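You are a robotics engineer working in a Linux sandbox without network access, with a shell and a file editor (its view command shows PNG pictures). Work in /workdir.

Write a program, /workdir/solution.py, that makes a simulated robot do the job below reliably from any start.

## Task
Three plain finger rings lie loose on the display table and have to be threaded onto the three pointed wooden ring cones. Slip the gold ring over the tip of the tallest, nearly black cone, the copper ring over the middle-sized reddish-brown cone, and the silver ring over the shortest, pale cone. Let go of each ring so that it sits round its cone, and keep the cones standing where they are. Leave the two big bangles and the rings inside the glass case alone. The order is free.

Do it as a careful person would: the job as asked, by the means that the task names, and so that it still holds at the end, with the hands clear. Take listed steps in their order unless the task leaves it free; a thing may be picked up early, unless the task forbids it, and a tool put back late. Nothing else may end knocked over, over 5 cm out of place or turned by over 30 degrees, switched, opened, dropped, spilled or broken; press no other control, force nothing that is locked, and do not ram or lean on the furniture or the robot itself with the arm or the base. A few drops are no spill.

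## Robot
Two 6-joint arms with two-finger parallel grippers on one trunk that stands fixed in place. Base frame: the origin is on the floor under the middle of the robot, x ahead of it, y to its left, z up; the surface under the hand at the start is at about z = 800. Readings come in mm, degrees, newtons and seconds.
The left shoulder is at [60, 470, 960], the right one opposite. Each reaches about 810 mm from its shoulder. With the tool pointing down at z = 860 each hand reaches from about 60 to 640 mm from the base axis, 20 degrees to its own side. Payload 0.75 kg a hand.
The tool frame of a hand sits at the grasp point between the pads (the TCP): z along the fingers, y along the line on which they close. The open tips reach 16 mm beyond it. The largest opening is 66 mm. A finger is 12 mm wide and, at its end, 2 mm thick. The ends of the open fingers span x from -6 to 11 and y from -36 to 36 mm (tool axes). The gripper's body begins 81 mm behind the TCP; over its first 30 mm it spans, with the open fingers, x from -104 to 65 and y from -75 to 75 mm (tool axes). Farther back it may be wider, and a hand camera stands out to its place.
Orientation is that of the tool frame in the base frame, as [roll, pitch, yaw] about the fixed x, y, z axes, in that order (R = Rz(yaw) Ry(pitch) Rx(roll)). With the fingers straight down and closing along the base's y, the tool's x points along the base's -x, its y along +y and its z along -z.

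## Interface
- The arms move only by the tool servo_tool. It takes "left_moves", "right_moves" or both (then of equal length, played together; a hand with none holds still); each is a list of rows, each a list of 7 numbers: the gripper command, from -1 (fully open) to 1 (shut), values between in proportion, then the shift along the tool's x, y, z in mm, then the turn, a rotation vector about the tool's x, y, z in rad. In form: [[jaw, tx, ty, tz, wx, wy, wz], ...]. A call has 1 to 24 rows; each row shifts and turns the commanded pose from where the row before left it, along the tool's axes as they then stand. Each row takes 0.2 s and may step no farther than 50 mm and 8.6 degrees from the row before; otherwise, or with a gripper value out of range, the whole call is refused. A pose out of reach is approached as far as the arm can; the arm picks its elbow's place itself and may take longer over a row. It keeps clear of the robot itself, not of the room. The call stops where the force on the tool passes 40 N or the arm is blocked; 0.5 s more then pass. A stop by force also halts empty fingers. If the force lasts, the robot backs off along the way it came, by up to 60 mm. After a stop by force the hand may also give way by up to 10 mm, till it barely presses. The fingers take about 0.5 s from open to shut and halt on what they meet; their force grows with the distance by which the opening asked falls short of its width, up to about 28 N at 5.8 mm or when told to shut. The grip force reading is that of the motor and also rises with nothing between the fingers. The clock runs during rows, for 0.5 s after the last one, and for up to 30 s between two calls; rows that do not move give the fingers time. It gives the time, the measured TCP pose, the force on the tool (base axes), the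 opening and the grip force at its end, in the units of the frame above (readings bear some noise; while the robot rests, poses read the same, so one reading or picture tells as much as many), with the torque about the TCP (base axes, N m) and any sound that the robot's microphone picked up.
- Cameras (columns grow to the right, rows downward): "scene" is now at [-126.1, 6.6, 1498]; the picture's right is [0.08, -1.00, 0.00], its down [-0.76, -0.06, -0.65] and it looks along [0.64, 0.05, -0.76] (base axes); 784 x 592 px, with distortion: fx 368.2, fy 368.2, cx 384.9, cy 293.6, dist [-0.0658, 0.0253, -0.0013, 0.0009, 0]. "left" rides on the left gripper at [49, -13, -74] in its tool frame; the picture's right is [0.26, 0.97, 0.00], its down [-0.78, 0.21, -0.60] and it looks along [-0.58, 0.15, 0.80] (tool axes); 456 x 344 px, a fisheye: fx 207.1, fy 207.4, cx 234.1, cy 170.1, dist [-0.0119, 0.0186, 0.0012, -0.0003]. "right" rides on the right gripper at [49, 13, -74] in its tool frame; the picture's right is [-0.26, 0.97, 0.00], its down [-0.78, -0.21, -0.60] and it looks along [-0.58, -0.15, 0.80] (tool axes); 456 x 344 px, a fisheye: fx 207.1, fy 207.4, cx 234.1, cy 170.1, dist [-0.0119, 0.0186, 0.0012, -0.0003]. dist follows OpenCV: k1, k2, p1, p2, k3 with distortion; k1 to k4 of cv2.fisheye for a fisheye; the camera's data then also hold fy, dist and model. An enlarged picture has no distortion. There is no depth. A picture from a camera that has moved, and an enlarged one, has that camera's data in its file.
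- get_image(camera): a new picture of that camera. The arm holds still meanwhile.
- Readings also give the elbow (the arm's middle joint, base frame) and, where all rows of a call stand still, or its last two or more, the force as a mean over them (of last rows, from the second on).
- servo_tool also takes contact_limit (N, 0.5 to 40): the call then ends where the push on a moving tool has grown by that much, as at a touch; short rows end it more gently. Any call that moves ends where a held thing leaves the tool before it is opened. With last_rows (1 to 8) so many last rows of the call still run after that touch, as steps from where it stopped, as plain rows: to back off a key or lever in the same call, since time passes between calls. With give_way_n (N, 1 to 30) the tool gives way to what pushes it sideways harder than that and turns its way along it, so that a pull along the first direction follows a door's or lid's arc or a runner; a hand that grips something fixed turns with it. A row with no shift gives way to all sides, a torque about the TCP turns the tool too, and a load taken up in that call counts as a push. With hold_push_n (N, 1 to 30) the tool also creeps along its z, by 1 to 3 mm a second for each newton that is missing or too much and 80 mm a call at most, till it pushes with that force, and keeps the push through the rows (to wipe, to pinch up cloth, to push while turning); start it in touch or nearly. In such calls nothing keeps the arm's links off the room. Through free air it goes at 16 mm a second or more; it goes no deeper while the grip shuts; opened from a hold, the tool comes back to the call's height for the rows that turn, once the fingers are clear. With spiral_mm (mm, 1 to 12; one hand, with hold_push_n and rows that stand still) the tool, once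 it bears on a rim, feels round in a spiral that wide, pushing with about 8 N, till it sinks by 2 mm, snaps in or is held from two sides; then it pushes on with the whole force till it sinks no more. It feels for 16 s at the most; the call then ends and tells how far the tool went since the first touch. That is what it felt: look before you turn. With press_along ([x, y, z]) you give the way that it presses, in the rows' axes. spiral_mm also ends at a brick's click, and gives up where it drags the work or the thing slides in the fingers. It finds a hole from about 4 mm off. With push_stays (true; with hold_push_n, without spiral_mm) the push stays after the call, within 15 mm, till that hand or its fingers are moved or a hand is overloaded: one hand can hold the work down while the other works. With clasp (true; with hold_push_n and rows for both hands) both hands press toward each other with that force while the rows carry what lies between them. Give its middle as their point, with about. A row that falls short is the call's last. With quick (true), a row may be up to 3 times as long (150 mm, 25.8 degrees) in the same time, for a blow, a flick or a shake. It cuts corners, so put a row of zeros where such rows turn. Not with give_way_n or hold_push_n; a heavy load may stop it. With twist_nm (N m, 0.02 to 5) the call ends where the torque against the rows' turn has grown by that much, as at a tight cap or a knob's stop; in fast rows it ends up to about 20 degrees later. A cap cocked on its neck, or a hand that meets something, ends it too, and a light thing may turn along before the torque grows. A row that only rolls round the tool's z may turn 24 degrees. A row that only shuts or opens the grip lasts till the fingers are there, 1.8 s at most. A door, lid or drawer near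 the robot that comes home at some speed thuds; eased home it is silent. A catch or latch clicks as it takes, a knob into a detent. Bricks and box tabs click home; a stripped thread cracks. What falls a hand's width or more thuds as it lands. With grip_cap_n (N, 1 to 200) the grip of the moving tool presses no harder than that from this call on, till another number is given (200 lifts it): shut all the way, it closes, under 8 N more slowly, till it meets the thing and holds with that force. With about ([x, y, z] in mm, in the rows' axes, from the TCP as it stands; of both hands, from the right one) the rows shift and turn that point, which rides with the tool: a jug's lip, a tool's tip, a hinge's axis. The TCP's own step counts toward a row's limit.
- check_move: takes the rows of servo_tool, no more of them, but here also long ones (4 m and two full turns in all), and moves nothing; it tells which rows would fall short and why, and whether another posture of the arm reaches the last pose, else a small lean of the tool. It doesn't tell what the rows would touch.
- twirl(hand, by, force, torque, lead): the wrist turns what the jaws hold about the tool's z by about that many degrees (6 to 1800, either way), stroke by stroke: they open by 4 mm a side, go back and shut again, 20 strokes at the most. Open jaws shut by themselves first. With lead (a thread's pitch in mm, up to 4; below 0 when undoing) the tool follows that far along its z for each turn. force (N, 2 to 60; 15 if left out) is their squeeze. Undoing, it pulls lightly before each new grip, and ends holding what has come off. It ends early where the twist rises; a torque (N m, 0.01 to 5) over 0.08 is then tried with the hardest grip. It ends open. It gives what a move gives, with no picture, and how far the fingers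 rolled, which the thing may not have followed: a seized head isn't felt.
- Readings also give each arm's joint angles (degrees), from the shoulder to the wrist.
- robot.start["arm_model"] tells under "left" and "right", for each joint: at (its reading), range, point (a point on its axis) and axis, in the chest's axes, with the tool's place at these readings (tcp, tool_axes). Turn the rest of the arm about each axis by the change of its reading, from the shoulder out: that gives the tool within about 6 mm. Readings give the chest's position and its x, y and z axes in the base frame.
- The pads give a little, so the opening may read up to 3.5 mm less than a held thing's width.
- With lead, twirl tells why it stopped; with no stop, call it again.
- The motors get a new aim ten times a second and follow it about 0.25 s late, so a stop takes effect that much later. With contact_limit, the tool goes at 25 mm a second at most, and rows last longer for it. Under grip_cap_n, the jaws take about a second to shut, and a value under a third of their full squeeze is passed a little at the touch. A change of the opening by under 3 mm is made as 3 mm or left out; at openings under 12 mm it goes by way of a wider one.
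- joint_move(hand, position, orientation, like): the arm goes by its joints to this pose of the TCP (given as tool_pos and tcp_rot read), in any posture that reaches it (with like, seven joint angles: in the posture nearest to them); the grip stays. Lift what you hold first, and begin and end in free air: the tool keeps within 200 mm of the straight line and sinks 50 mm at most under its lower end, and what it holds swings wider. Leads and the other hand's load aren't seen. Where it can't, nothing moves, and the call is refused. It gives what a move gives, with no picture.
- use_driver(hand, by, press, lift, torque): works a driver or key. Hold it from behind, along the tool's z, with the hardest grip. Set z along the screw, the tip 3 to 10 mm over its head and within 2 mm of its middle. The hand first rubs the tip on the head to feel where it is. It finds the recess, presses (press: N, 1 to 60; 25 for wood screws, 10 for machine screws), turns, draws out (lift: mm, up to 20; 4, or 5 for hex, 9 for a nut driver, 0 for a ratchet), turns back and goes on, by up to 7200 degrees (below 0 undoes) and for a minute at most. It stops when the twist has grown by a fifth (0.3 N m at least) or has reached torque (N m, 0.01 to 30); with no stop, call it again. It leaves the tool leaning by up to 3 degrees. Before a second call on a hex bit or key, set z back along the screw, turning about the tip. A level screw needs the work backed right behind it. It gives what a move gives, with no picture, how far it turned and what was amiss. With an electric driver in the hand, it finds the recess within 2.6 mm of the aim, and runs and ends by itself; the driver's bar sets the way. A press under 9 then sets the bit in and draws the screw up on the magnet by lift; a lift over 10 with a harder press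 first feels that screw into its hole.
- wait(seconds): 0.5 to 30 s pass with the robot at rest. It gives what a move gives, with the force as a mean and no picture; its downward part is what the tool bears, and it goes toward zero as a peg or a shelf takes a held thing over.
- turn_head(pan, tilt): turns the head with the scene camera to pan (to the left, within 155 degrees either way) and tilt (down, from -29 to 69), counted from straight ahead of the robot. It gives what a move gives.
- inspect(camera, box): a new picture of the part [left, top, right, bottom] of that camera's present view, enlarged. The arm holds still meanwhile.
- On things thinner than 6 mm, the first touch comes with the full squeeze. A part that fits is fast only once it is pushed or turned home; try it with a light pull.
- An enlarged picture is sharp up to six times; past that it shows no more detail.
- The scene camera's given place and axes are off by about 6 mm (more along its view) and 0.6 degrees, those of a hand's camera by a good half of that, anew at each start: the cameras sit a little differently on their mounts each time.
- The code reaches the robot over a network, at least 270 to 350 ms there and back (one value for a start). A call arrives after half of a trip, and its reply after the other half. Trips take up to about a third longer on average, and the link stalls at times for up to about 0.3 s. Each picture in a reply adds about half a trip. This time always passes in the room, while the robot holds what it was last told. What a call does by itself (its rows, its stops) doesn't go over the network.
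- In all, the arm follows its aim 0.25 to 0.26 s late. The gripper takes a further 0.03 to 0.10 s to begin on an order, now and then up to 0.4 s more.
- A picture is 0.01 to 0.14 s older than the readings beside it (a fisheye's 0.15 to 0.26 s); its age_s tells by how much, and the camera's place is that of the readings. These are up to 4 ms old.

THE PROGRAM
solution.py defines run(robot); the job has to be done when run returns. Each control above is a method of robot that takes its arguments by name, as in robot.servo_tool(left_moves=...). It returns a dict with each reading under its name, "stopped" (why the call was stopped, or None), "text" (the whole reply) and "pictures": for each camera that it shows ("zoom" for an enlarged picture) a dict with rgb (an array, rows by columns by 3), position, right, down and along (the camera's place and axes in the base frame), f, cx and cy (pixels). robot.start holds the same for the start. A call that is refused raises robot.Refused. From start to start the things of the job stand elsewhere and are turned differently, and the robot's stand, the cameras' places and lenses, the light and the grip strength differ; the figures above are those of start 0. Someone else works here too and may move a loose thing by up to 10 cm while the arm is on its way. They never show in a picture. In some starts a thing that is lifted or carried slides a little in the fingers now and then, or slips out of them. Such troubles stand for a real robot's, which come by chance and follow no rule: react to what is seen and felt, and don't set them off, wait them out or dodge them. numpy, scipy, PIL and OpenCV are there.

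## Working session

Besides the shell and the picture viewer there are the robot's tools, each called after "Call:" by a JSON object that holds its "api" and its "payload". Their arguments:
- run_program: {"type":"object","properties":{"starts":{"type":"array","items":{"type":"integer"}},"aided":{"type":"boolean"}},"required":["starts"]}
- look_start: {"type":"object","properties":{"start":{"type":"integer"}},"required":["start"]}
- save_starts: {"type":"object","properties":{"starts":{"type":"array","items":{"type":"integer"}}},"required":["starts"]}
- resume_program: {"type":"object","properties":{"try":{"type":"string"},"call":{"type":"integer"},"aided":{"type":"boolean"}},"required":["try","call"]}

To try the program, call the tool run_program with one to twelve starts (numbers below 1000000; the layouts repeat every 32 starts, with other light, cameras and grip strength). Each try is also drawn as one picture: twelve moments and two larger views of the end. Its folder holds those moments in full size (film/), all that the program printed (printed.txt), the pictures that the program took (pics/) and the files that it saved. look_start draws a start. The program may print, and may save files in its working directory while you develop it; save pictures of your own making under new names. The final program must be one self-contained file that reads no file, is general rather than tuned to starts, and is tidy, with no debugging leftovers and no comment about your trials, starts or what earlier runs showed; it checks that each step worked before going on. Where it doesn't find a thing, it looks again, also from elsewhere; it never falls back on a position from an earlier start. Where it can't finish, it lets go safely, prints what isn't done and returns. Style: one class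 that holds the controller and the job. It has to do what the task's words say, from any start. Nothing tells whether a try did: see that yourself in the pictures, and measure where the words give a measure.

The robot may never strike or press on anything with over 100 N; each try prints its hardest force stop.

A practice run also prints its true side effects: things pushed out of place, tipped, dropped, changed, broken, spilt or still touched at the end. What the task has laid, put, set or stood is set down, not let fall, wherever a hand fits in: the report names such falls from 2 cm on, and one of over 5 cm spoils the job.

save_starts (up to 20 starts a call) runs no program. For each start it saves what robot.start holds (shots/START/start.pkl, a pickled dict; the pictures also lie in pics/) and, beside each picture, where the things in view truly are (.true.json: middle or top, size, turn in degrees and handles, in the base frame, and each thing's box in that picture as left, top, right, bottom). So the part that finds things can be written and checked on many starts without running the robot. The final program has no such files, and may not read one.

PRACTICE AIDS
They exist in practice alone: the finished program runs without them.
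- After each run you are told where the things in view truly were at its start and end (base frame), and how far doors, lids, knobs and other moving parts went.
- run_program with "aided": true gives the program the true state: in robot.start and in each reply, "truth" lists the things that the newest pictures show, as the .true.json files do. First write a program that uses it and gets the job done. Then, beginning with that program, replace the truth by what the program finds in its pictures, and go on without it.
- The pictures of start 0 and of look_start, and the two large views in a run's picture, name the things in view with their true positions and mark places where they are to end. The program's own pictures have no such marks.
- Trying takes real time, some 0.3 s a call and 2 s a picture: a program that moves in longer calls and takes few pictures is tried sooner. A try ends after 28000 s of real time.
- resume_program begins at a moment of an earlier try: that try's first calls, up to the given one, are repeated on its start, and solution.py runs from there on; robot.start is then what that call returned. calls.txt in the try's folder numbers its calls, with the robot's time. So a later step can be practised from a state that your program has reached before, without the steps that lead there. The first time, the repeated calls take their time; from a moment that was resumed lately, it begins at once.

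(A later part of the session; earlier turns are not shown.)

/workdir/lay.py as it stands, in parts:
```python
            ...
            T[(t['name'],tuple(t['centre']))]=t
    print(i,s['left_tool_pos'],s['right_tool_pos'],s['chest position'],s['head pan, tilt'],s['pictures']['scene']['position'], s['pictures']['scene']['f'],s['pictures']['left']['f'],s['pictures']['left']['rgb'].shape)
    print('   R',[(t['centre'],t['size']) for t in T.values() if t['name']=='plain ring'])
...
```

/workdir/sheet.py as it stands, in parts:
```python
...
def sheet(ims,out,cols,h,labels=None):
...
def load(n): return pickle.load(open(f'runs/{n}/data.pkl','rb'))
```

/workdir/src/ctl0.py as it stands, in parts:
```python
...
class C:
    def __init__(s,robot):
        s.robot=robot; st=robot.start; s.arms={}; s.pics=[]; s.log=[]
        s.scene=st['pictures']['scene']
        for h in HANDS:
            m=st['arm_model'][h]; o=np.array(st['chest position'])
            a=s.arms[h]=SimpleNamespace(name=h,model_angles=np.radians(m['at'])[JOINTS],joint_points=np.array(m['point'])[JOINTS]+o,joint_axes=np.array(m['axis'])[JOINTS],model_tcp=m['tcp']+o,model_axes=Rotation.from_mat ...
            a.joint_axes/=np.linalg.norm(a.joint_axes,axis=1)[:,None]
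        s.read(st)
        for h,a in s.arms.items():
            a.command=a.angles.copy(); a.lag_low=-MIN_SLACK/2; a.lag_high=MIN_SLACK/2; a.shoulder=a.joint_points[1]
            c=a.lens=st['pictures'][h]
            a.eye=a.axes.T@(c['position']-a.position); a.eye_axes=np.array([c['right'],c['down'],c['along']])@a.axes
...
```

```bash
cd /workdir; cat > src/vis0.py <<'E'
from types import SimpleNamespace
import cv2, numpy as np
from scipy.spatial.transform import Rotation
UP=np.array([0,0,1.])
def turn(v): return Rotation.from_rotvec(v).as_matrix()
def unit(v): return v/np.linalg.norm(v,axis=-1,keepdims=True)
def make_view(picture,origin=None,axes=None):
    if origin is None:
        origin=picture['position']; axes=np.array([picture[k] for k in('right','down','along')])
    rgb=cv2.GaussianBlur(picture['rgb'].astype(np.float32),(0,0),1.0)
    return SimpleNamespace(rgb=rgb,origin=origin,axes=axes,f=picture['f'],centre=np.array([picture['cx'],picture['cy']]))
def project(view,pts):
    l=(pts-view.origin)@view.axes.T
    return view.centre+view.f*l[...,:2]/l[...,2:]
def sample(img,uv):
    return cv2.remap(img,uv.astype(np.float32),None,cv2.INTER_LINEAR,borderMode=cv2.BORDER_REPLICATE)
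def trace(view,seg):
    e=project(view,seg); t=unit(e[:,1]-e[:,0])
    return e.mean(1),np.c_[t[:,1],-t[:,0]]
def chain(p): return np.stack([p[:-1],p[1:]],1)
def arc(r,z,a0,a1,n):
    a=np.linspace(a0,a1,n+1); r=r/np.cos((a1-a0)/n/2)
    return chain(np.c_[r*np.cos(a),r*np.sin(a),np.full(n+1,z)])
def fit(view,outline,guess,spread,reaches,dbg=None):
    guess=np.array(guess,float); x=guess.copy(); spread=np.array(spread,float)
    for reach in reaches:
        uv,n=trace(view,outline(x))
        t=np.arange(-reach-1,reach+1.01,.5)
        prof=sample(view.rgb,uv[:,None]+t[:,None]*n[:,None])
        g=np.linalg.norm(prof[:,2:]-prof[:,:-2],axis=2); lvl=prof[:,1:-1].mean(2)+20; t=t[1:-1]
        peak=(g[:,1:-1]>g[:,:-2])&(g[:,1:-1]>=g[:,2:])
        rel=(g/lvl)[:,1:-1]*peak
        k=np.argmax(rel*np.exp(-(t[1:-1]/reach)**2),1); i=np.arange(len(k))
        a,b,c=g[i,k],g[i,k+1],g[i,k+2]
        off=t[k+1]+np.clip(.25*(a-c)/np.minimum(a-2*b+c,-1e-6),-.25,.25)
        w0=np.clip((rel[i,k]-.015)/.03,0,1)
        edge=uv+off[:,None]*n
        res=lambda x:((trace(view,outline(x))[0]-edge)*n).sum(1)
        r=res(x); J=np.array([(res(x+d)-r)/1e-3 for d in np.diag(spread*1e-3)]).T
        step=np.zeros(len(x))
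        for sc in(reach,reach/2,reach/4,reach/4):
            w=w0/(1+((r+J@step)/sc)**2)**2
            step=-np.linalg.solve((J.T*w)@J+np.eye(len(x)),J.T@(w*r)+(x-guess)/spread)
        x=x+step*spread
    r=res(x)
    if dbg is not None: dbg.update(edge=edge,r=r,w=w0,uv=trace(view,outline(x))[0])
    return x,float(np.mean(w0*(np.abs(r)<1)))
def grain(view,blur):
    tone=np.log(view.rgb+20); gy,gx=np.gradient(tone,axis=(0,1))
    T=cv2.GaussianBlur(np.dstack([(gx*gx-gy*gy).sum(2),2*(gx*gy).sum(2),(gx*gx+gy*gy).sum(2)]),(0,0),blur)
    F=T[...,:2]/(T[...,2:]+.02**2); F[[0,-1]]=0;F[:,[0,-1]]=0
    return F
def scan(view,F,seg,shifts):
    _,n=trace(view,seg); d=np.c_[n[:,0]**2-n[:,1]**2,2*n[:,0]*n[:,1]]
    return (sample(F,project(view,seg.mean(1)+shifts[:,None]))*d).sum(2).mean(1)
def grid(r,s):
    t=np.arange(-r,r+s/2,s); return np.stack(np.meshgrid(t,t,[0.]),-1).reshape(-1,3)
def draw(view,dbg,s=2,crop=True):
    a=cv2.resize(np.clip(view.rgb*1.5,0,255).astype(np.uint8),None,fx=s,fy=s,interpolation=cv2.INTER_CUBIC)
    for u,r,w in zip(dbg['uv'],dbg['r'],dbg['w']):
        cv2.circle(a,tuple(int(round(v)) for v in (u+.5)*s-.5),1,(0,255,0) if abs(r)<1 and w>.5 else (255,0,255),-1)
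    if crop:
        c=dbg['uv'].mean(0)*s; h=np.ptp(dbg['uv'],axis=0).max()*s*.7
        a=cv2.getRectSubPix(a,(int(2*h),int(2*h)),tuple(map(float,np.clip(c,0,np.array(a.shape[1::-1])-1))))
    return a
E
cat > an6.py <<'E'
import sys; sys.path.insert(0,'src')
from vis0 import *; from sheet import *
np.set_printoptions(precision=2,suppress=True,linewidth=200,sign=' ',floatmode='fixed')
def ring(view):
    def o(x):
        R=turn([x[3],x[4],0]); e=(view.origin-x[:3])@R; a=np.arctan2(e[1],e[0])
        return np.vstack([arc(x[5]+x[6],0,0,2*np.pi,48),arc(x[5]-x[6],0,0,2*np.pi,48),arc(x[5]+.75,-x[7],a-1,a+1,12)])@R.T+x[:3]
    return o
ims=[];lab=[]
for st in(1,4,20,23):
  d=load(f'006_start{st}')
  for p in d['pics']:
    if p['tag'] not in('sring','ring'):continue
    v=make_view(p['pic']); o=ring(v); x=np.r_[p['true'][:2],805,0,0,9.5,.75,5]
    g=grid(35,1.5); sc=scan(v,grain(v,2.),o(x),g); x[:3]+=g[sc.argmax()]; s1=sc.max()
    if s1<.5: continue
    g=grid(2.4,.3); 
    if p['arm']: g=(g[None]+np.arange(-.1,.101,.02)[:,None,None]*(x[:3]-v.origin)).reshape(-1,3)
    sc=scan(v,grain(v,.5),o(x),g); x[:3]+=g[sc.argmax()]
    dbg={}
    x,sup=fit(v,o,x,[20,20,20,.1,.1,1e-4,.3,2] if p['arm'] else [20,20,1e-3,1e-5,1e-5,2,.3,2],(5,4,3,2,2),dbg)
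    ims.append(draw(v,dbg));lab.append('%d %.2f'%(st,sup))
    if p['arm']:
        if st in(4,23): print(st,p['arm']['name'],p['k'],p['z'],'%.2f %.2f'%(s1,sup),x[:3]-np.r_[p['true'][:2],805],np.degrees(x[3:5]),x[6:])
    else: print(st,'scene %.2f %.2f'%(s1,sup),x[:2]-p['true'][:2],x[5:])
sheet(ims[:60],'v/a.png',12,150,lab)
E
python3 an6.py
```

```text
1 scene 0.93 1.00 [-1.50 -3.83] [ 9.14  0.70  4.86]
1 scene 0.93 0.98 [-1.50 -4.89] [ 9.14  0.71  4.89]
1 scene 0.89 0.91 [-0.42 -5.35] [ 9.17  0.71  6.32]
4 scene 0.92 0.97 [ 4.11 -8.89] [ 9.12  0.69  6.27]
4 scene 0.86 0.97 [ 3.41 -8.86] [ 9.13  0.70  6.38]
4 scene 0.92 0.98 [ 2.80 -9.06] [ 9.14  0.69  4.91]
4 left 0 100 0.93 0.75 [-2.38 -2.92  1.16] [ 4.50 -6.99] [ 0.03  3.61]
4 left 0 50 0.90 1.00 [-1.49 -2.68 -1.70] [-0.29 -0.00] [ 0.73  0.13]
4 left 0 22 0.93 0.91 [-1.61 -2.44 -0.26] [-0.23  0.26] [ 0.68  7.93]
4 left 0 22 0.85 0.95 [-1.73 -2.25 -0.25] [-0.39 -0.02] [ 0.71  5.19]
4 left 0 22 0.85 0.97 [-2.09 -2.37 -0.35] [-0.61  0.19] [ 0.72  5.20]
4 left 0 22 0.85 0.98 [-1.21 -2.65 -0.12] [-0.54  0.04] [ 0.72  5.20]
4 right 1 100 0.96 0.99 [  2.30 -10.51  -3.42] [-2.28  1.56] [ 0.68  0.36]
4 right 1 50 0.95 0.97 [ 2.21 -8.15 -1.17] [-2.48  0.92] [ 0.68  4.93]
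4 right 1 22 0.95 0.93 [ 1.99 -6.71 -0.17] [-2.33  1.23] [ 0.68  4.64]
4 right 1 22 0.88 0.97 [ 2.72 -6.55 -0.30] [-2.29  1.00] [ 0.71  5.13]
4 right 1 22 0.89 0.98 [ 2.33 -6.60 -0.36] [-2.26  0.99] [ 0.71  5.15]
4 right 1 22 0.91 0.97 [ 2.11 -6.27 -0.30] [-2.17  0.95] [ 0.71  5.16]
4 right 2 100 0.95 0.92 [-0.83 -8.58 -3.74] [-1.73  2.04] [ 0.68  0.37]
4 right 2 50 0.95 0.84 [-1.69 -6.80  0.81] [  3.34 -12.46] [ 0.66  4.39]
4 right 2 22 0.92 0.94 [ 0.80 -4.70 -0.62] [-1.86  1.67] [ 0.68  5.09]
4 right 2 22 0.93 0.95 [ 0.18 -4.76  0.11] [-1.77  1.56] [ 0.71  5.28]
4 right 2 22 0.94 0.97 [ 0.33 -4.67 -0.50] [-1.80  1.71] [ 0.71  5.23]
4 right 2 22 0.94 0.91 [-0.08 -4.59 -0.48] [-1.59  1.73] [ 0.71  5.22]
20 scene 0.92 0.97 [-5.70 -5.11] [ 9.04  0.68  6.33]
20 scene 0.90 1.00 [-5.87 -4.26] [ 9.03  0.69  4.93]
20 scene 0.93 0.95 [-4.84 -3.60] [ 9.06  0.69  6.43]
23 scene 0.89 0.97 [ 1.07  0.51] [ 9.16  0.70  4.89]
23 scene 0.91 0.97 [-0.19 -0.10] [ 9.13  0.70  4.92]
23 scene 0.88 0.97 [-1.87  0.60] [ 9.09  0.71  6.12]
23 left 0 100 0.96 0.98 [-5.85  1.44 -6.57] [-0.42  3.21] [ 0.67  0.28]
23 right 1 100 0.95 0.98 [ 2.63 -0.68 -8.28] [-1.30  0.92] [ 0.71  4.90]
23 right 1 50 0.96 0.99 [ 1.99  0.41 -6.03] [-1.08  0.66] [ 0.71  4.76]
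23 right 1 22 0.95 0.96 [ 2.02  0.90 -5.30] [-0.80  0.46] [ 0.70  5.03]
23 right 1 22 0.90 0.96 [ 2.31  0.82 -5.29] [-0.74  0.35] [ 0.73  5.14]
23 right 1 22 0.88 0.95 [ 2.39  0.96 -5.00] [-0.65  0.33] [ 0.72  5.16]
23 right 1 22 0.90 0.96 [ 2.07  0.82 -5.06] [-0.73  0.43] [ 0.73  5.16]
23 right 2 100 0.95 0.90 [ 1.07 -2.94 -8.35] [-0.76  1.24] [ 0.70  5.45]
23 right 2 50 0.95 0.97 [ 1.51 -1.52 -6.24] [-0.79  0.73] [ 0.72  5.22]
23 right 2 22 0.93 0.96 [ 1.81 -0.92 -4.84] [-0.72  0.75] [ 0.71  5.14]
23 right 2 22 0.90 0.96 [ 1.55 -0.66 -4.91] [-0.60  0.82] [ 0.73  5.25]
23 right 2 22 0.85 0.92 [ 1.19 -0.67 -5.04] [-0.51  0.81] [ 0.72  5.26]
23 right 2 22 0.90 0.94 [ 1.52 -0.62 -4.79] [-0.56  0.79] [ 0.73  5.20]
```

View /workdir/v/a.png

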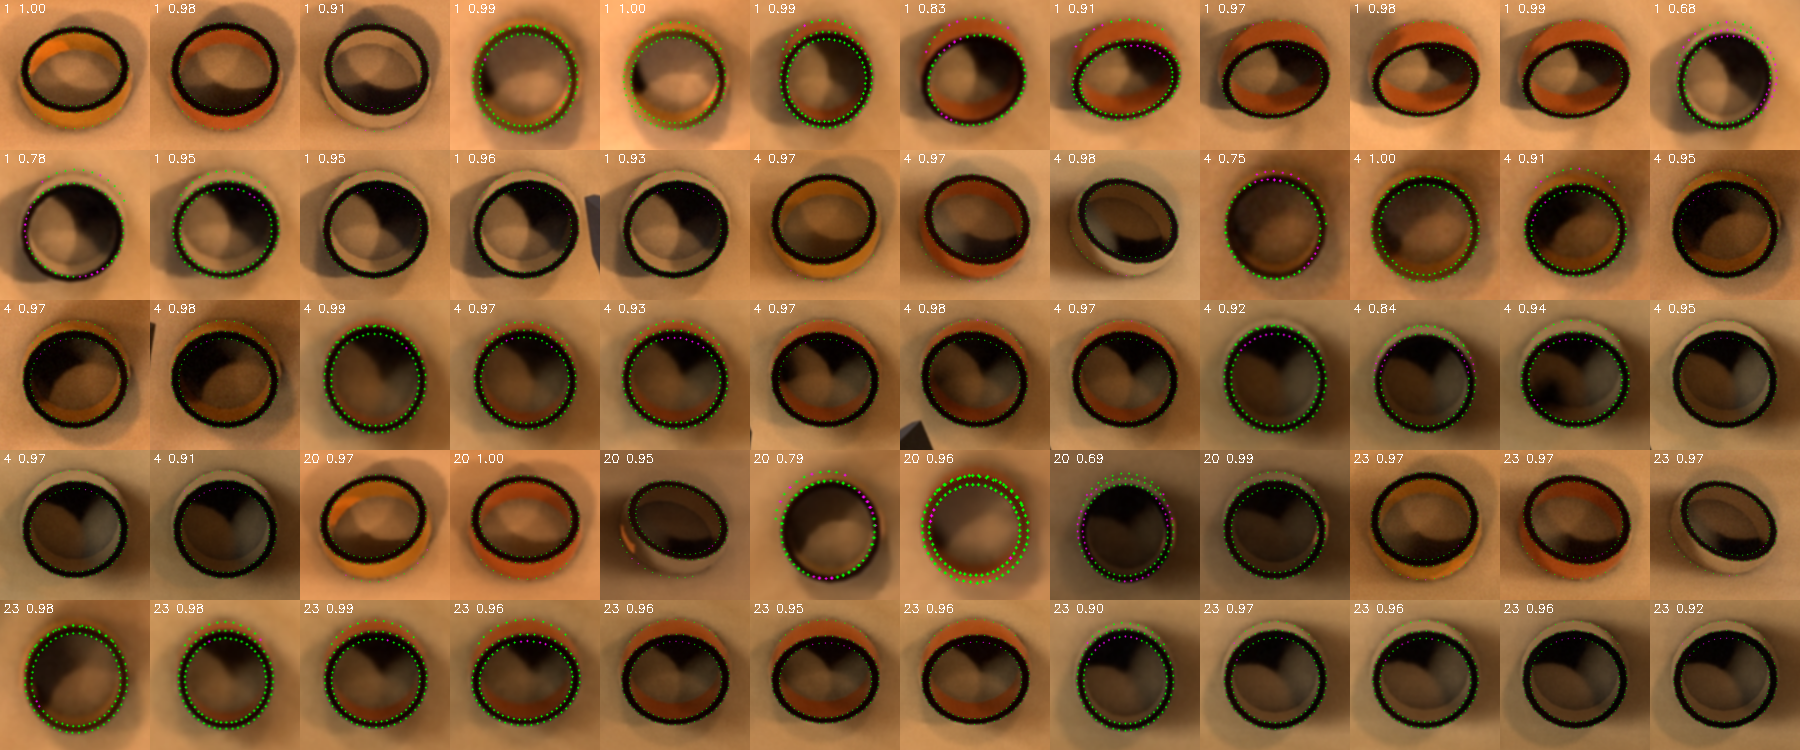

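```bash
cd /workdir; cat > an7.py <<'E'
import sys; sys.path.insert(0,'src')
from vis0 import *; from sheet import *
np.set_printoptions(precision=2,suppress=True,linewidth=200,sign=' ',floatmode='fixed')
def cone(view,H):
    def o(x):
        R=turn([x[3],x[4],0]); e=(view.origin-x[:3])@R; a=np.arctan2(e[1],e[0]); rb,rt=x[5:7]
        h=np.arccos(np.clip((rt-(rb-rt)*e[2]/H)/np.hypot(e[0],e[1]),-1,1))
        side=[chain(np.linspace([rb*np.cos(b),rb*np.sin(b),-H],[rt*np.cos(b),rt*np.sin(b),0],13)) for b in(a-h,a+h)]
        return np.vstack([arc(rb,-H,a-h,a+h,36),arc(rt,0,0,2*np.pi,16)]+side)@R.T+x[:3]
    return o
ims=[];lab=[]
for st in(1,4,20,23):
  d=load(f'006_start{st}')
  cones=[np.array(t['centre'][:2]+[t['foot_top_z'][1]]) for t in d['start']['truth'] if t['name']=='ring cone']
  for p in d['pics']:
   if p['tag'] not in('tile','cone'):continue
   v=make_view(p['pic'])
   for c in ([p['true']] if p['arm'] else cones):
    u=project(v,c)
    if not p['arm'] and not(100<u[0]<684): continue
    o=cone(v,c[2]-800); x=np.r_[c,0,0,16.8,3]
    g=grid(25,1.); sc=scan(v,grain(v,2.),o(x),g); x[:3]+=g[sc.argmax()]; s1=sc.max()
    dbg={}
    x,sup=fit(v,o,x,[20,20,20,.1,.1,1e-4,1] if p['arm'] else [20,20,1e-3,.01,.01,2,1],(12,8,6,4,3,2,2) if p['arm'] else(4,3,2,2),dbg)
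    ims.append(draw(v,dbg));lab.append('%d %.2f'%(st,sup))
    if p['arm']:
        print(st,p['arm']['name'],p['k'],p['z'],'%.2f %.2f'%(s1,sup),x[:3]-c,np.degrees(x[3:5]),x[6:])
    else: print(st,'scene %.2f %.2f'%(s1,sup),x[:2]-c[:2],x[5:])
sheet(ims[:36],'v/a.png',9,200,lab)
E
python3 an7.py
```

```text
1 scene 0.73 0.99 [-0.05 -2.88] [ 16.98   3.03]
1 scene 0.65 0.85 [ 1.25 -5.43] [ 16.97   2.95]
1 scene 0.79 0.97 [-3.36 -2.80] [ 16.80   2.93]
1 left 0 45 0.65 0.72 [ 3.32 13.58 -0.51] [ 1.74 -0.39] [ 2.96]
1 left 0 20 0.57 0.70 [ 1.70  9.81 -1.48] [ 1.99 -0.98] [ 1.70]
1 right 1 45 0.73 0.91 [-2.79  2.30  4.08] [ 0.64 -0.85] [ 2.95]
1 right 1 20 0.72 0.92 [-3.03  2.48  3.71] [ 0.60 -0.83] [ 2.97]
1 right 2 45 0.84 0.93 [-2.16  5.36  1.59] [ 0.99 -0.08] [ 2.98]
1 right 2 20 0.82 0.90 [-2.70  4.66  2.85] [ 1.22 -0.34] [ 2.95]
4 scene 0.73 0.96 [ 3.76 -8.51] [ 16.78   2.99]
4 scene 0.60 0.84 [ 4.05 -9.41] [ 16.87   2.99]
4 scene 0.81 0.96 [ 4.47 -9.16] [ 16.75   2.90]
4 left 0 45 0.89 0.95 [-2.11 -1.26  3.06] [-0.64 -0.31] [ 2.97]
4 left 0 20 0.88 0.95 [-2.88 -0.70  4.53] [-0.69 -0.66] [ 2.96]
4 right 1 45 0.49 0.57 [  0.56 -13.59   2.13] [ 1.14 -1.28] [ 3.24]
4 right 1 20 0.47 0.61 [ -0.09 -13.73   3.96] [ 1.91 -1.67] [ 2.90]
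4 right 2 45 0.61 0.90 [-0.64 -7.20  2.73] [-2.38  1.27] [ 2.99]
4 right 2 20 0.60 0.91 [-0.63 -6.58  4.09] [-2.15  0.89] [ 2.95]
20 scene 0.69 0.88 [-6.57 -3.32] [ 16.81   2.97]
20 scene 0.80 0.96 [-7.05 -5.68] [ 16.65   2.92]
20 scene 0.71 0.92 [-5.37 -4.37] [ 16.75   2.86]
20 left 0 45 0.64 0.82 [ 11.40  -2.43 -10.46] [ 1.81 -1.14] [ 1.37]
20 left 0 20 0.68 0.75 [13.25  0.52 -9.94] [-0.50  1.39] [ 4.72]
20 left 1 45 0.56 0.78 [  9.70 -11.97  -8.48] [ 1.99 -0.80] [ 1.63]
20 left 1 20 0.58 0.79 [  7.93 -11.71  -8.32] [ 1.94 -0.77] [ 1.95]
20 right 2 45 0.72 0.89 [-1.27 -4.52  0.53] [ 1.17  2.29] [ 2.98]
20 right 2 20 0.69 0.88 [-0.10 -4.78  0.42] [ 1.16  2.46] [ 2.99]
23 scene 0.64 0.98 [ 1.77 -0.52] [ 16.84   2.95]
23 scene 0.63 0.86 [-0.43 -0.65] [ 16.77   3.02]
23 scene 0.80 0.97 [ 2.96  0.56] [ 16.80   2.96]
23 left 0 45 0.61 0.71 [-8.57  0.74 -1.09] [-1.36 -0.17] [ 2.09]
23 left 0 20 0.60 0.70 [-8.04  2.79  0.10] [-2.25 -0.64] [ 3.14]
23 right 1 45 0.66 0.80 [ 0.83 -0.83 -1.95] [-1.04  0.05] [ 2.98]
23 right 1 20 0.66 0.85 [ 0.20 -0.90 -0.82] [-0.76 -0.20] [ 2.96]
23 right 2 45 0.80 0.92 [ 0.65 -1.34 -1.73] [-1.01  0.52] [ 2.99]
23 right 2 20 0.78 0.84 [ 0.41 -0.88 -1.02] [-1.04  0.36] [ 3.00]
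```

View /workdir/v/a.png

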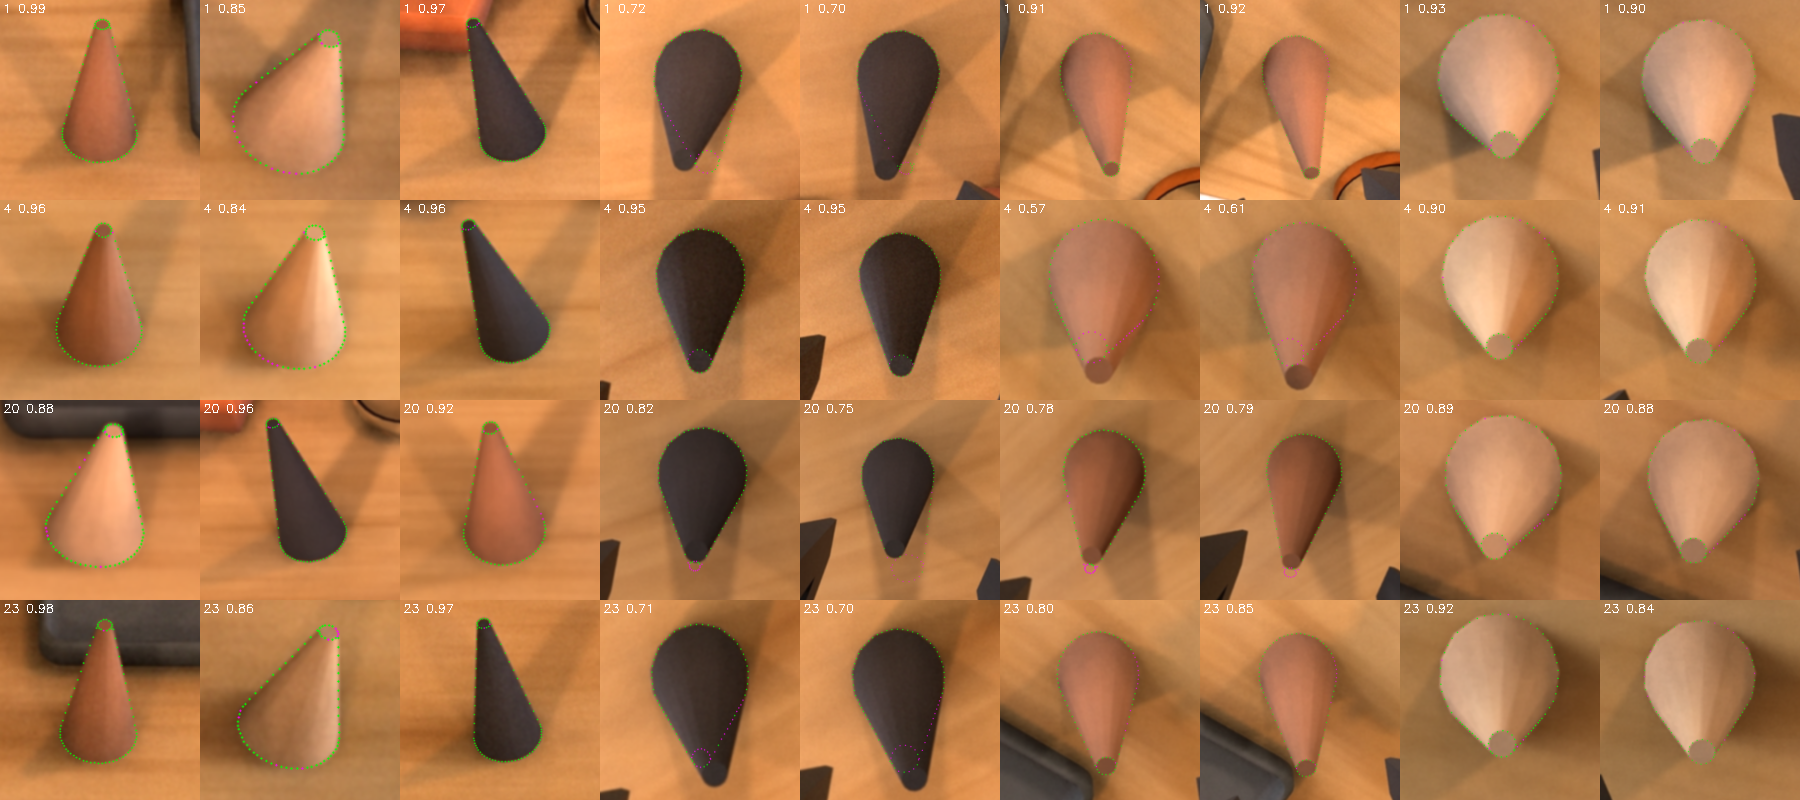

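```bash
cd /workdir; cat > an8.py <<'E'
import sys; sys.path.insert(0,'src')
from vis0 import *; from sheet import *
ims=[]
for st in(4,23):
  d=load(f'006_start{st}')
  for h in('left','right'):
    p=[p for p in d['pics'] if p['arm'] and p['arm']['name']==h and p['tag']=='cone'][1]; a=p['arm']
    v=make_view(p['pic'],a['eye'],a['eye_axes']); print(a['eye'],a['width'])
    im=cv2.resize((255*(p['pic']['rgb']/255)**.55).astype(np.uint8),None,fx=2,fy=2,interpolation=cv2.INTER_CUBIC)
    for s in(-1,1):
        for x in(-6,6):
            u=project(v,np.array([x,s*a['width']/2,16.])); cv2.circle(im,tuple(int(k) for k in u*2+.5),3,(0,255,0),-1)
    ims.append(im[450:])
sheet(ims,'v/a.png',2,462)
E
python3 an8.py
```

```text
[ 48.9421792  -14.30243465 -73.55592062] 40.0
[ 48.65353512  11.8783494  -74.76301449] 40.0
[ 48.73956886 -14.05027404 -73.30719083] 40.0
[ 48.63391513  11.89152796 -74.94173645] 40.0
```

View /workdir/v/a.png

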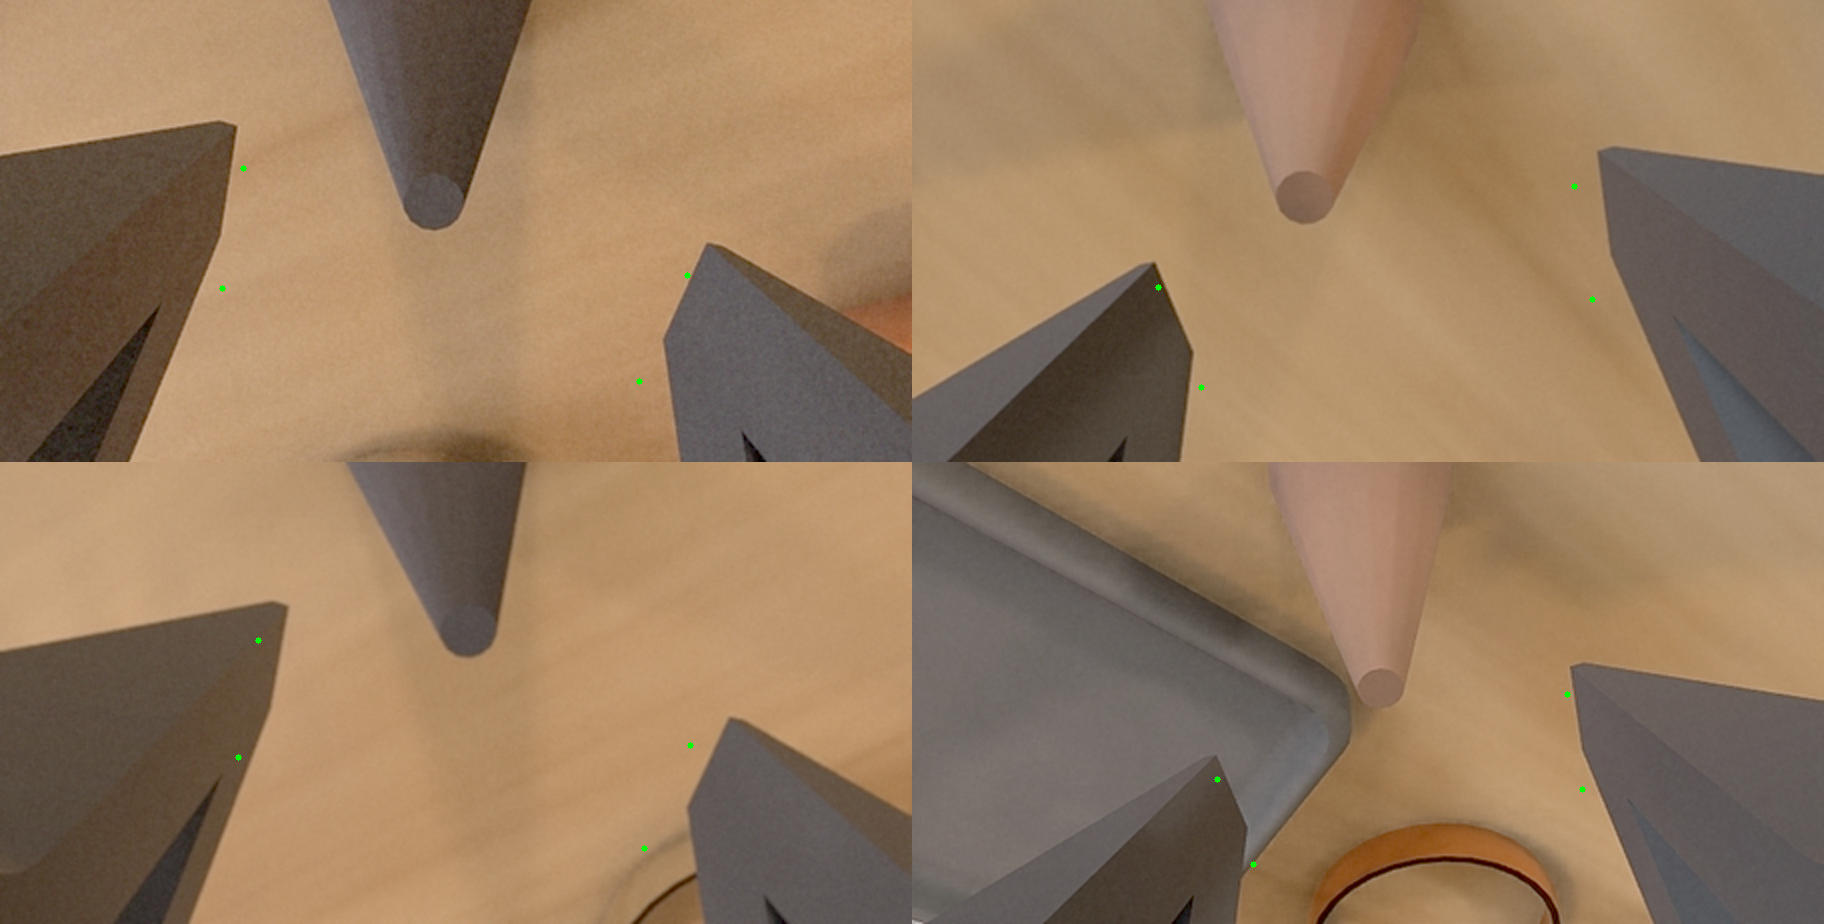

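```bash
cd /workdir; cat > an9.py <<'E'
import sys,json; sys.path.insert(0,'src')
from vis0 import *; from sheet import *
from scipy.optimize import least_squares
np.set_printoptions(precision=2,suppress=True,linewidth=200,sign=' ',floatmode='fixed')
def fingers(G,w):
    x0,x1,bx,th,ox,oy,gap=G
    c=np.array([[bx,0,-9],[x0,0,16],[x1,0,16],[x1,th,16],[ox,oy,1]])+[0,w/2+gap,0]
    seg=np.vstack([chain(np.linspace(c[i],c[i+1],13))[1:-1] for i in(0,1,3)])
    return np.vstack([seg,seg*[1,-1,1]])
V=[]
for st in(1,4,20,23):
  d=load(f'006_start{st}')
  for h in('left','right'):
    for p in [p for p in d['pics'] if p['arm'] and p['arm']['name']==h and p['tag']=='cone'][:2]:
        a=p['arm']; V.append(((st,h),make_view(p['pic'],a['eye'],a['eye_axes']),a['width']))
s=pickle.load(open('shots/0/start.pkl','rb')); R=Rotation.from_euler('xyz',s['left_tcp_rot'],degrees=True).as_matrix(); c=s['pictures']['left']
for n,w in(('063',66.1),('065',33.1)):
    p=json.load(open(f'runs/003_start0/pics/{n}_zoom.json')); p['rgb']=cv2.imread(f'runs/003_start0/pics/{n}_zoom.png')[...,::-1]
    V.append(((0,'left'),make_view(p,R.T@(c['position']-s['left_tool_pos']),np.array([c['right'],c['down'],c['along']])@R),w))
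keys=sorted({v[0] for v in V}); G=np.array([-1,9.6,-4,1.5,10,12,0.]); off={}
for it in range(4):
    E=[];ims=[];lab=[]
    for k,v,w in V:
        seg=fingers(G,w); g=grid(8,.3); x=g[scan(v,grain(v,2.),seg,g).argmax()]; dbg={}
        x,sup=fit(v,lambda x:seg+x,x,[5,5,5],(20,12,8) if it<2 else(8,4,2),dbg); off[k]=x
        E.append((dbg['edge'],trace(v,seg+x)[1])); ims.append(draw(v,dbg,1,False));lab.append('%.2f'%sup)
    def res(z):
        o=z[7:].reshape(-1,3); out=[]
        for (k,v,w),(e,_) in zip(V,E):
            u,n=trace(v,fingers(z[:7],w)+o[keys.index(k)]); out.append(((u-e)*n).sum(1))
        return np.concatenate(out+[o.ravel()*.02])
    r=least_squares(res,np.r_[G,np.ravel([off[k] for k in keys])],loss='cauchy',f_scale=.5); G=r.x[:7]; print(G,np.median(abs(r.fun)))
o=r.x[7:].reshape(-1,3)
for k,x in zip(keys,o):print(k,x)
print(o.mean(0),o.std(0))
sheet(ims[::2],'v/a.png',5,300,lab[::2])
E
python3 an9.py
```

```text
[-0.62  8.98 -5.46  2.31 12.11  8.55 -0.06] 0.20932798977874412
[-0.43  9.03 -5.67  2.31 12.16  8.53 -0.08] 0.2005540653819004
[-0.25  9.29 -4.99  2.46 12.42  8.70 -0.09] 0.20373090064401128
[-0.20  9.33 -4.99  2.44 12.43  8.77 -0.11] 0.21029997889052088
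(0, 'left') [-3.08  2.31  2.80]
(1, 'left') [ 1.41 -0.82 -0.31]
(1, 'right') [-0.62  0.09 -3.01]
(4, 'left') [ 1.55 -0.92 -3.57]
(4, 'right') [ 0.97  1.97 -4.14]
(20, 'left') [ 0.17  1.89  2.61]
(20, 'right') [-0.10 -1.93 -0.76]
(23, 'left') [ 0.43  1.92 -0.82]
(23, 'right') [-0.75  0.77  0.41]
[-0.00  0.59 -0.75] [ 1.33  1.46  2.35]
```

View /workdir/v/a.png

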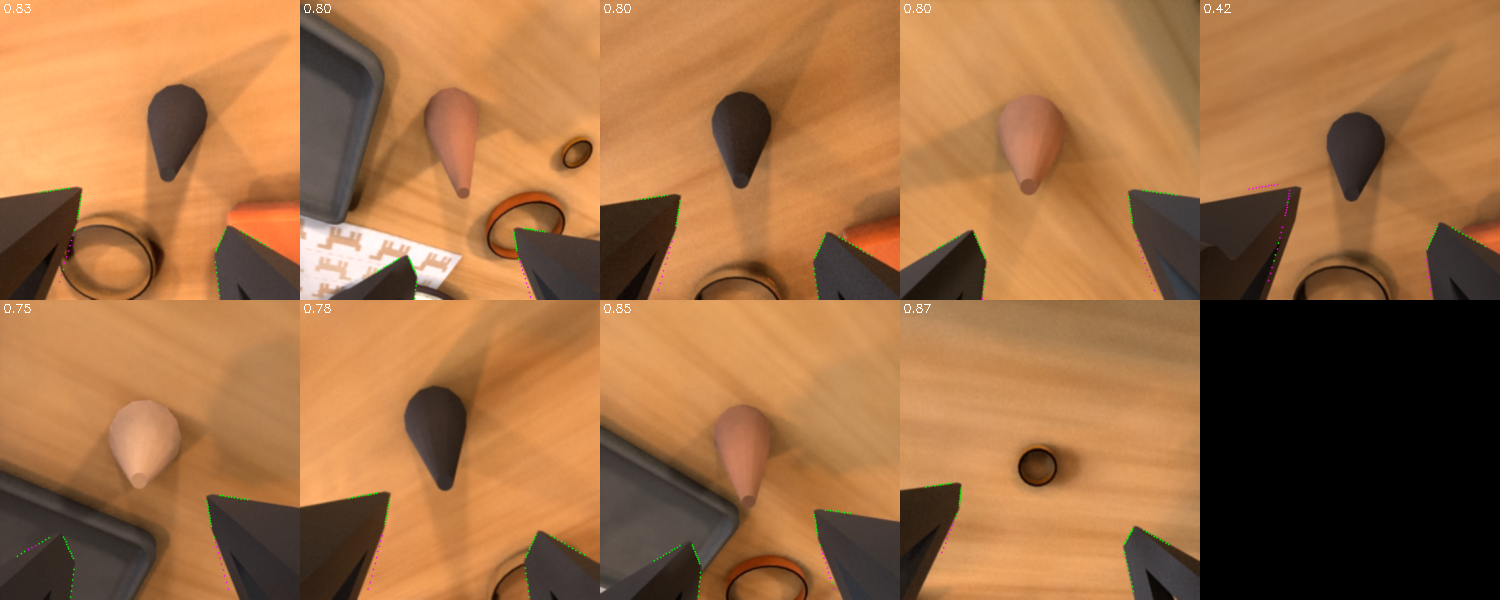

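```bash
cd /workdir; sed -i 's/x0,x1,bx,th,ox,oy,gap=G/x0,x1,bx,th,ox,oy,gap,by,dy=G/; s/\[\[bx,0,-9\],\[x0,0,16\]/[[bx,by,-9],[x0,dy,16]/; s/10,12,0.\])/12,9,0.,1,0])/; s/\[7:\]/[9:]/g; s/\[:7\]/[:9]/g; s/g=grid(8,.3);/g=(grid(7,.4)+np.arange(-.08,.081,.02)[:,None,None]*([4,0,16]-v.origin)).reshape(-1,3);/' an9.py; python3 an9.py
```

```text
[-0.44  9.18 -9.60  2.30 12.31  8.54 -0.15  2.40 -0.06] 0.13916057081302557
[ -0.11   9.25 -10.53   2.39  12.42   8.52  -0.19   2.56  -0.08] 0.15852491955464654
[-0.42  9.15 -9.69  2.39 12.31  8.56 -0.14  2.42 -0.07] 0.14720581156597937
[-0.61  9.09 -9.33  2.37 12.24  8.57 -0.12  2.35 -0.06] 0.13975662753760737
(0, 'left') [-2.74  2.30  2.66]
(1, 'left') [ 1.77 -0.86 -0.52]
(1, 'right') [-0.30  0.11 -3.15]
(4, 'left') [ 1.86 -0.94 -3.70]
(4, 'right') [ 1.28  1.97 -4.25]
(20, 'left') [-2.34  4.42  9.02]
(20, 'right') [ 0.22 -1.92 -0.89]
(23, 'left') [ 0.76  1.89 -0.99]
(23, 'right') [-0.50  0.75  0.40]
[ 0.00  0.86 -0.16] [ 1.57  1.87  3.83]
```

```bash
cd /workdir; cat > src/main.py <<'E'
"""Threads three finger rings onto their display cones.

The head camera finds the rings and cones. The hand camera then measures each
one against the fingertips by fitting its known outline to the picture's edges.
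Lengths are in mm. A pose is [x, y, z, a, b]: a point on a round thing's axis
(a ring's top, a cone's foot) and the axis direction (a, b, 1).
"""
from types import SimpleNamespace

import cv2
import numpy as np
from scipy.spatial.transform import Rotation

# The things of the job.
TABLE_Z = 800.0
RING_INNER, RING_OUTER, RING_HEIGHT = 8.45, 9.83, 5.0
CONE_FOOT, CONE_TIP = 16.8, 2.97
CONE_HEIGHTS = {"gold": 85.0, "copper": 70.0, "silver": 50.0}
# How each metal tints what it mirrors: log of green/red and of blue/green.
METAL_TINTS = {"gold": (-0.13, -0.55), "copper": (-0.42, -0.25), "silver": (0.0, 0.0)}

# The hand, in tool axes.
MAX_OPENING, WORK_OPENING, GRIP_FORCE = 66.0, 36.0, 15.0
GRIP = np.array([4.3, 0.0, 13.5])
FINGER_CORNERS = np.array([[-9.5, 2.3, -9], [-0.5, -0.15, 16], [9.1, -0.1, 16],
                           [9.1, 2.3, 16], [12.25, 8.45, 1]])
HAND_BOXES = np.array([  # lower and upper corners: fingers (4), camera, rail, bracket
    [[-5, -28, 6], [12, 28, 16]], [[-9, -37, -6], [14, 37, 6]],
    [[-14, -46, -20], [17, 46, -6]], [[-26, -54, -81], [26, 54, -20]],
    [[36, -32, -111], [70, 32, -62]], [[-40, -75, -200], [40, 75, -81]],
    [[-104, -30, -200], [-40, 30, -81]]], float)

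# The arms. A moving joint trails its command by sag + direction * friction.
JOINTS = [0, 1, 3, 4, 5, 6]
FRICTION = np.radians([0.12, 0.85, 0.35, 0.08, 0.25, 0.1])
LAG_DRIFT = np.radians([[0.15, 0.05], [0.45, 0.25], [0.35, 0.25],
                        [0.15, 0.04], [0.2, 0.1], [0.15, 0.05]])
LAG_NOISE = np.radians([0.1, 0.15, 0.2, 0.15, 0.2, 0.15])
WRIST_LENGTH, WRIST_REACH = 200.0, (190.0, 580.0)
TRAVEL_Z = TABLE_Z + 125.0
UP = np.array([0.0, 0.0, 1.0])


def unit(v):
    return v / (np.linalg.norm(v, axis=-1, keepdims=True) + 1e-9)


def turn(vector):
    return Rotation.from_rotvec(vector).as_matrix()


def turn_vector(matrix):
    return Rotation.from_matrix(matrix).as_rotvec()


def tool_axes(heading, lean):
    """Fingers down, closing level, their tips leaning out toward the heading (rad)."""
    return turn(UP * heading) @ turn([0, -lean, 0]) @ np.diag([-1.0, 1.0, -1.0])


def at_height(point, z):
    return np.array([point[0], point[1], z])


def upright(point):
    return np.r_[point, 0.0, 0.0]


def axis_of(pose):
    return unit(np.concatenate([pose[..., 3:], np.ones_like(pose[..., :1])], -1))


def grid(radius, step, first=0):
    """Pose changes that fill a disc in two neighbouring entries of the pose."""
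    ticks = np.arange(-int(radius / step), int(radius / step) + 1) * step
    disc = np.stack(np.meshgrid(ticks, ticks), -1).reshape(-1, 2)
    disc = disc[np.linalg.norm(disc, axis=1) <= radius + step / 2]
    return np.pad(disc, ((0, 0), (first, 3 - first)))


def pieces(start, end, count):
    """A line cut into short pieces, each given by its two ends."""
    points = np.linspace(start, end, count + 1)
    return np.stack([points[:-1], points[1:]], 1)


def round_outline(lines, radius, taper=0.0):
    """Returns a function that gives a round thing's outline for many poses at once.

    The ends of the lines are [radius, height, angle, limb]. Angles count from
    the side that faces the camera; limb is a share of the silhouette's angle.
    """
    parts = np.vstack([pieces(*line) for line in lines])
    middles = parts.mean(1, keepdims=True)
    r, h, angle, limb = np.moveaxis(middles + 0.1 * (parts - middles), -1, 0).astype(np.float32)

    def outline(view, poses):
        axis, eye = axis_of(poses), view.origin - poses[:, :3]
        above = (eye * axis).sum(1)
        aside = eye - above[:, None] * axis
        front = unit(aside)
        rim = (radius - taper * above) / (np.linalg.norm(aside, axis=1) + 1e-9)
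        swing = angle + limb * np.arccos(np.clip(rim, -1, 0.9)).astype(np.float32)[:, None, None]
        local = np.stack(np.broadcast_arrays(r * np.cos(swing), r * np.sin(swing), h), -1)
        frame = np.stack([front, np.cross(axis, front), axis], 1)
        return (local.reshape(len(poses), -1, 3) @ frame + poses[:, None, :3]).reshape(local.shape)
    return outline


def ring_outline(detail=12):
    return round_outline(
        [([RING_OUTER, 0, -np.pi, 0], [RING_OUTER, 0, np.pi, 0], 4 * detail),
         ([RING_INNER, 0, -np.pi, 0], [RING_INNER, 0, np.pi, 0], 4 * detail),
         ([RING_OUTER, -RING_HEIGHT, 0, -0.7], [RING_OUTER, -RING_HEIGHT, 0, 0.7], detail)],
        RING_OUTER)


def worn_ring_outline():
    """The front of a ring, which is all that a cone inside it is sure to leave in sight."""
    return round_outline([([RING_OUTER, z, 0, -1], [RING_OUTER, z, 0, 1], 16)
                          for z in (0, -RING_HEIGHT)], RING_OUTER)


def cone_outline(height, detail=12, foot_only=False):
    lines = [([CONE_FOOT, 0, 0, -1], [CONE_FOOT, 0, 0, 1], 3 * detail),
             ([CONE_TIP, height, -np.pi, 0], [CONE_TIP, height, np.pi, 0], 2 * detail)]
    lines += [([CONE_FOOT, 0, 0, s], [CONE_TIP, height, 0, s], 2 * detail) for s in (-1, 1)]
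    return round_outline(lines[:1] if foot_only else lines, CONE_FOOT,
                         (CONE_FOOT - CONE_TIP) / height)


def finger_outline(opening):
    corners = FINGER_CORNERS + [0, opening / 2, 0] - GRIP
    finger = np.vstack([pieces(corners[i], corners[i + 1], 12)[1:-1] for i in (0, 1, 3)])
    both = np.vstack([finger, finger * [1, -1, 1]])
    return lambda view, poses: both + poses[:, None, None, :3]


def seat_height(height, radius=RING_INNER):
    """How far above its foot a cone has narrowed to this radius."""
    return height * (CONE_FOOT - radius) / (CONE_FOOT - CONE_TIP)


def picture_axes(picture):
    return np.array([picture["right"], picture["down"], picture["along"]])


def make_view(picture, origin, axes):
    rgb = cv2.GaussianBlur(picture["rgb"].astype(np.float32), (0, 0), 1.0)
    dy, dx = np.gradient(np.log(rgb + 20), axis=(0, 1))
    edges = np.dstack([(dx * dx - dy * dy).sum(2), (2 * dx * dy).sum(2),
                       (dx * dx + dy * dy).sum(2)])
    return SimpleNamespace(rgb=rgb, edges=edges, origin=origin, axes=axes, f=picture["f"],
                           centre=np.array([picture["cx"], picture["cy"]]))


def project(view, points):
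    local = (points.reshape(-1, 3) - view.origin) @ view.axes.T
    return (view.centre + view.f * local[:, :2] / local[:, 2:]).reshape(*points.shape[:-1], 2)


def pixels_per_mm(view, point):
    return view.f / ((point[:3] - view.origin) @ view.axes[2])


def sample(image, pixels):
    return cv2.remap(image, pixels.astype(np.float32), None, cv2.INTER_LINEAR,
                     borderMode=cv2.BORDER_REPLICATE)


def trace(view, outline, poses):
    """The outline's points and normals in the picture, for each pose."""
    ends = project(view, outline(view, np.atleast_2d(poses)))
    first, second = ends[:, :, 0], ends[:, :, 1]
    return (first + second) / 2, unit(second - first)[..., ::-1] * [1, -1]


def agreement(view, outline, poses, blur):
    """For each pose, how well the edges within about blur mm run along the outline."""
    sigma = max(0.5, blur * pixels_per_mm(view, poses.mean(0)))
    edges = cv2.GaussianBlur(view.edges, (0, 0), sigma)
    field = edges[..., :2] / (edges[..., 2:] + 6e-4 / (1 + sigma))
    field[[0, -1]] = field[:, [0, -1]] = 0
    scores = []
    for batch in np.array_split(poses, len(poses) // 1000 + 1):
        points, normals = trace(view, outline, batch)
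        found, nx, ny = sample(field, points), normals[..., 0], normals[..., 1]
        scores.append((found[..., 0] * (nx * nx - ny * ny) + found[..., 1] * 2 * nx * ny).mean(1))
    return np.concatenate(scores)


def search(view, outline, pose, changes, blur, depth=0.0):
    """The best of the changed poses, each also tried up to depth nearer and farther."""
    sight = pose[:3] - view.origin
    steps = int(np.ceil(depth / (0.02 * np.linalg.norm(sight))))
    poses = np.vstack([pose + changes + upright(0.02 * k * sight)
                       for k in range(-steps, steps + 1)])
    return poses[np.argmax(agreement(view, outline, poses, blur))]


def nearest_edges(view, points, normals, reach):
    """The strongest edge near each point along its normal, and how clear it is (0 to 1)."""
    offsets = np.arange(-reach - 1, reach + 1.01, 0.5)
    colours = sample(view.rgb, points[:, None] + offsets[:, None] * normals[:, None])
    slope = np.linalg.norm(colours[:, 2:] - colours[:, :-2], axis=2)
    peaks = (slope[:, 1:-1] > slope[:, :-2]) & (slope[:, 1:-1] >= slope[:, 2:])
    contrast = peaks * slope[:, 1:-1] / (colours[:, 2:-2].mean(2) + 20)
    best = np.argmax(contrast * np.exp(-(offsets[2:-2] / reach) ** 2), axis=1)
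    rows = np.arange(len(best))
    before, top, after = (slope[rows, best + k] for k in range(3))
    shift = 0.25 * (before - after) / np.minimum(before - 2 * top + after, -1e-6)
    offset = offsets[best + 2] + np.clip(shift, -0.25, 0.25)
    return points + offset[:, None] * normals, np.clip(contrast[rows, best] / 0.03 - 0.5, 0, 1)


def fit(view, outline, guess, spread):
    """Fits the outline to the edges; returns its pose and the share that lies on edges."""
    pose, spread, scale = guess, np.array(spread) + 1e-6, pixels_per_mm(view, guess)
    for reach in np.maximum(2.0, scale * np.array([1.0, 0.8, 0.6, 0.4, 0.3])):
        points, normals = trace(view, outline, np.vstack([pose, pose + np.eye(5) * 1e-3]))
        edges, clarity = nearest_edges(view, points[0], normals[0], reach)
        misses = ((points - edges) * normals[0]).sum(2)
        miss, slopes = misses[0], (misses[1:] - misses[0]).T * spread / 1e-3
        step = np.zeros(5)
        for limit in reach * np.array([1, 0.5, 0.3, 0.3]):
            weighted = slopes.T * clarity / (1 + ((miss + slopes @ step) / limit) ** 2) ** 2
            step = -np.linalg.solve(weighted @ slopes + np.eye(5),
                                    weighted @ miss + (pose - guess) / spread)
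        pose = pose + step * spread
    return pose, np.mean(clarity * (np.abs(miss + slopes @ step) < 0.5 * reach))


def fit_ring(view, guess, radius, depth=0.0, tilt=0.0):
    outline = ring_outline()
    pose = search(view, ring_outline(4), guess, grid(radius, 1.2), 0.6)
    pose = search(view, outline, pose, grid(2.1, 0.3), 0.1, depth)
    return fit(view, outline, pose, [3, 3, depth, tilt, tilt])


def fit_cone(view, guess, height, radius, depth=0.0, tilt=0.0):
    outline = cone_outline(height)
    pose = search(view, cone_outline(height, 8, tilt > 0), guess, grid(radius, 1.2), 0.5, depth)
    pose = search(view, outline, pose, grid(tilt, 0.8 / height, first=3), 0.4)
    return fit(view, outline, pose, [3, 3, depth, 0.01 + tilt / 4, 0.01 + tilt / 4])


def likely_places(view, outline, poses, count):
    """Up to count separate poses at which the outline fits well, the best first."""
    scores, places = agreement(view, outline, poses, 1.0), []
    while len(places) < count and scores.max() > 0.35:
        places.append(poses[np.argmax(scores)])
        scores[np.linalg.norm(poses - places[-1], axis=1) < 18] = 0
    return places


def ring_tint(view, pose):
    """The colour of a ring's outer wall against that of the table which it mirrors."""
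    tones = []
    for radius, z in ((RING_OUTER, -RING_HEIGHT / 2), (RING_OUTER + 3, -RING_HEIGHT)):
        band = round_outline([([radius, z, -0.8, 0], [radius, z, 0.8, 0], 30)], RING_OUTER)
        tones.append(np.diff(np.log(sample(view.rgb, trace(view, band, pose)[0])[0] + 4)))
    return np.median(tones[0] - tones[1], axis=0)


def ring_metal(view, pose):
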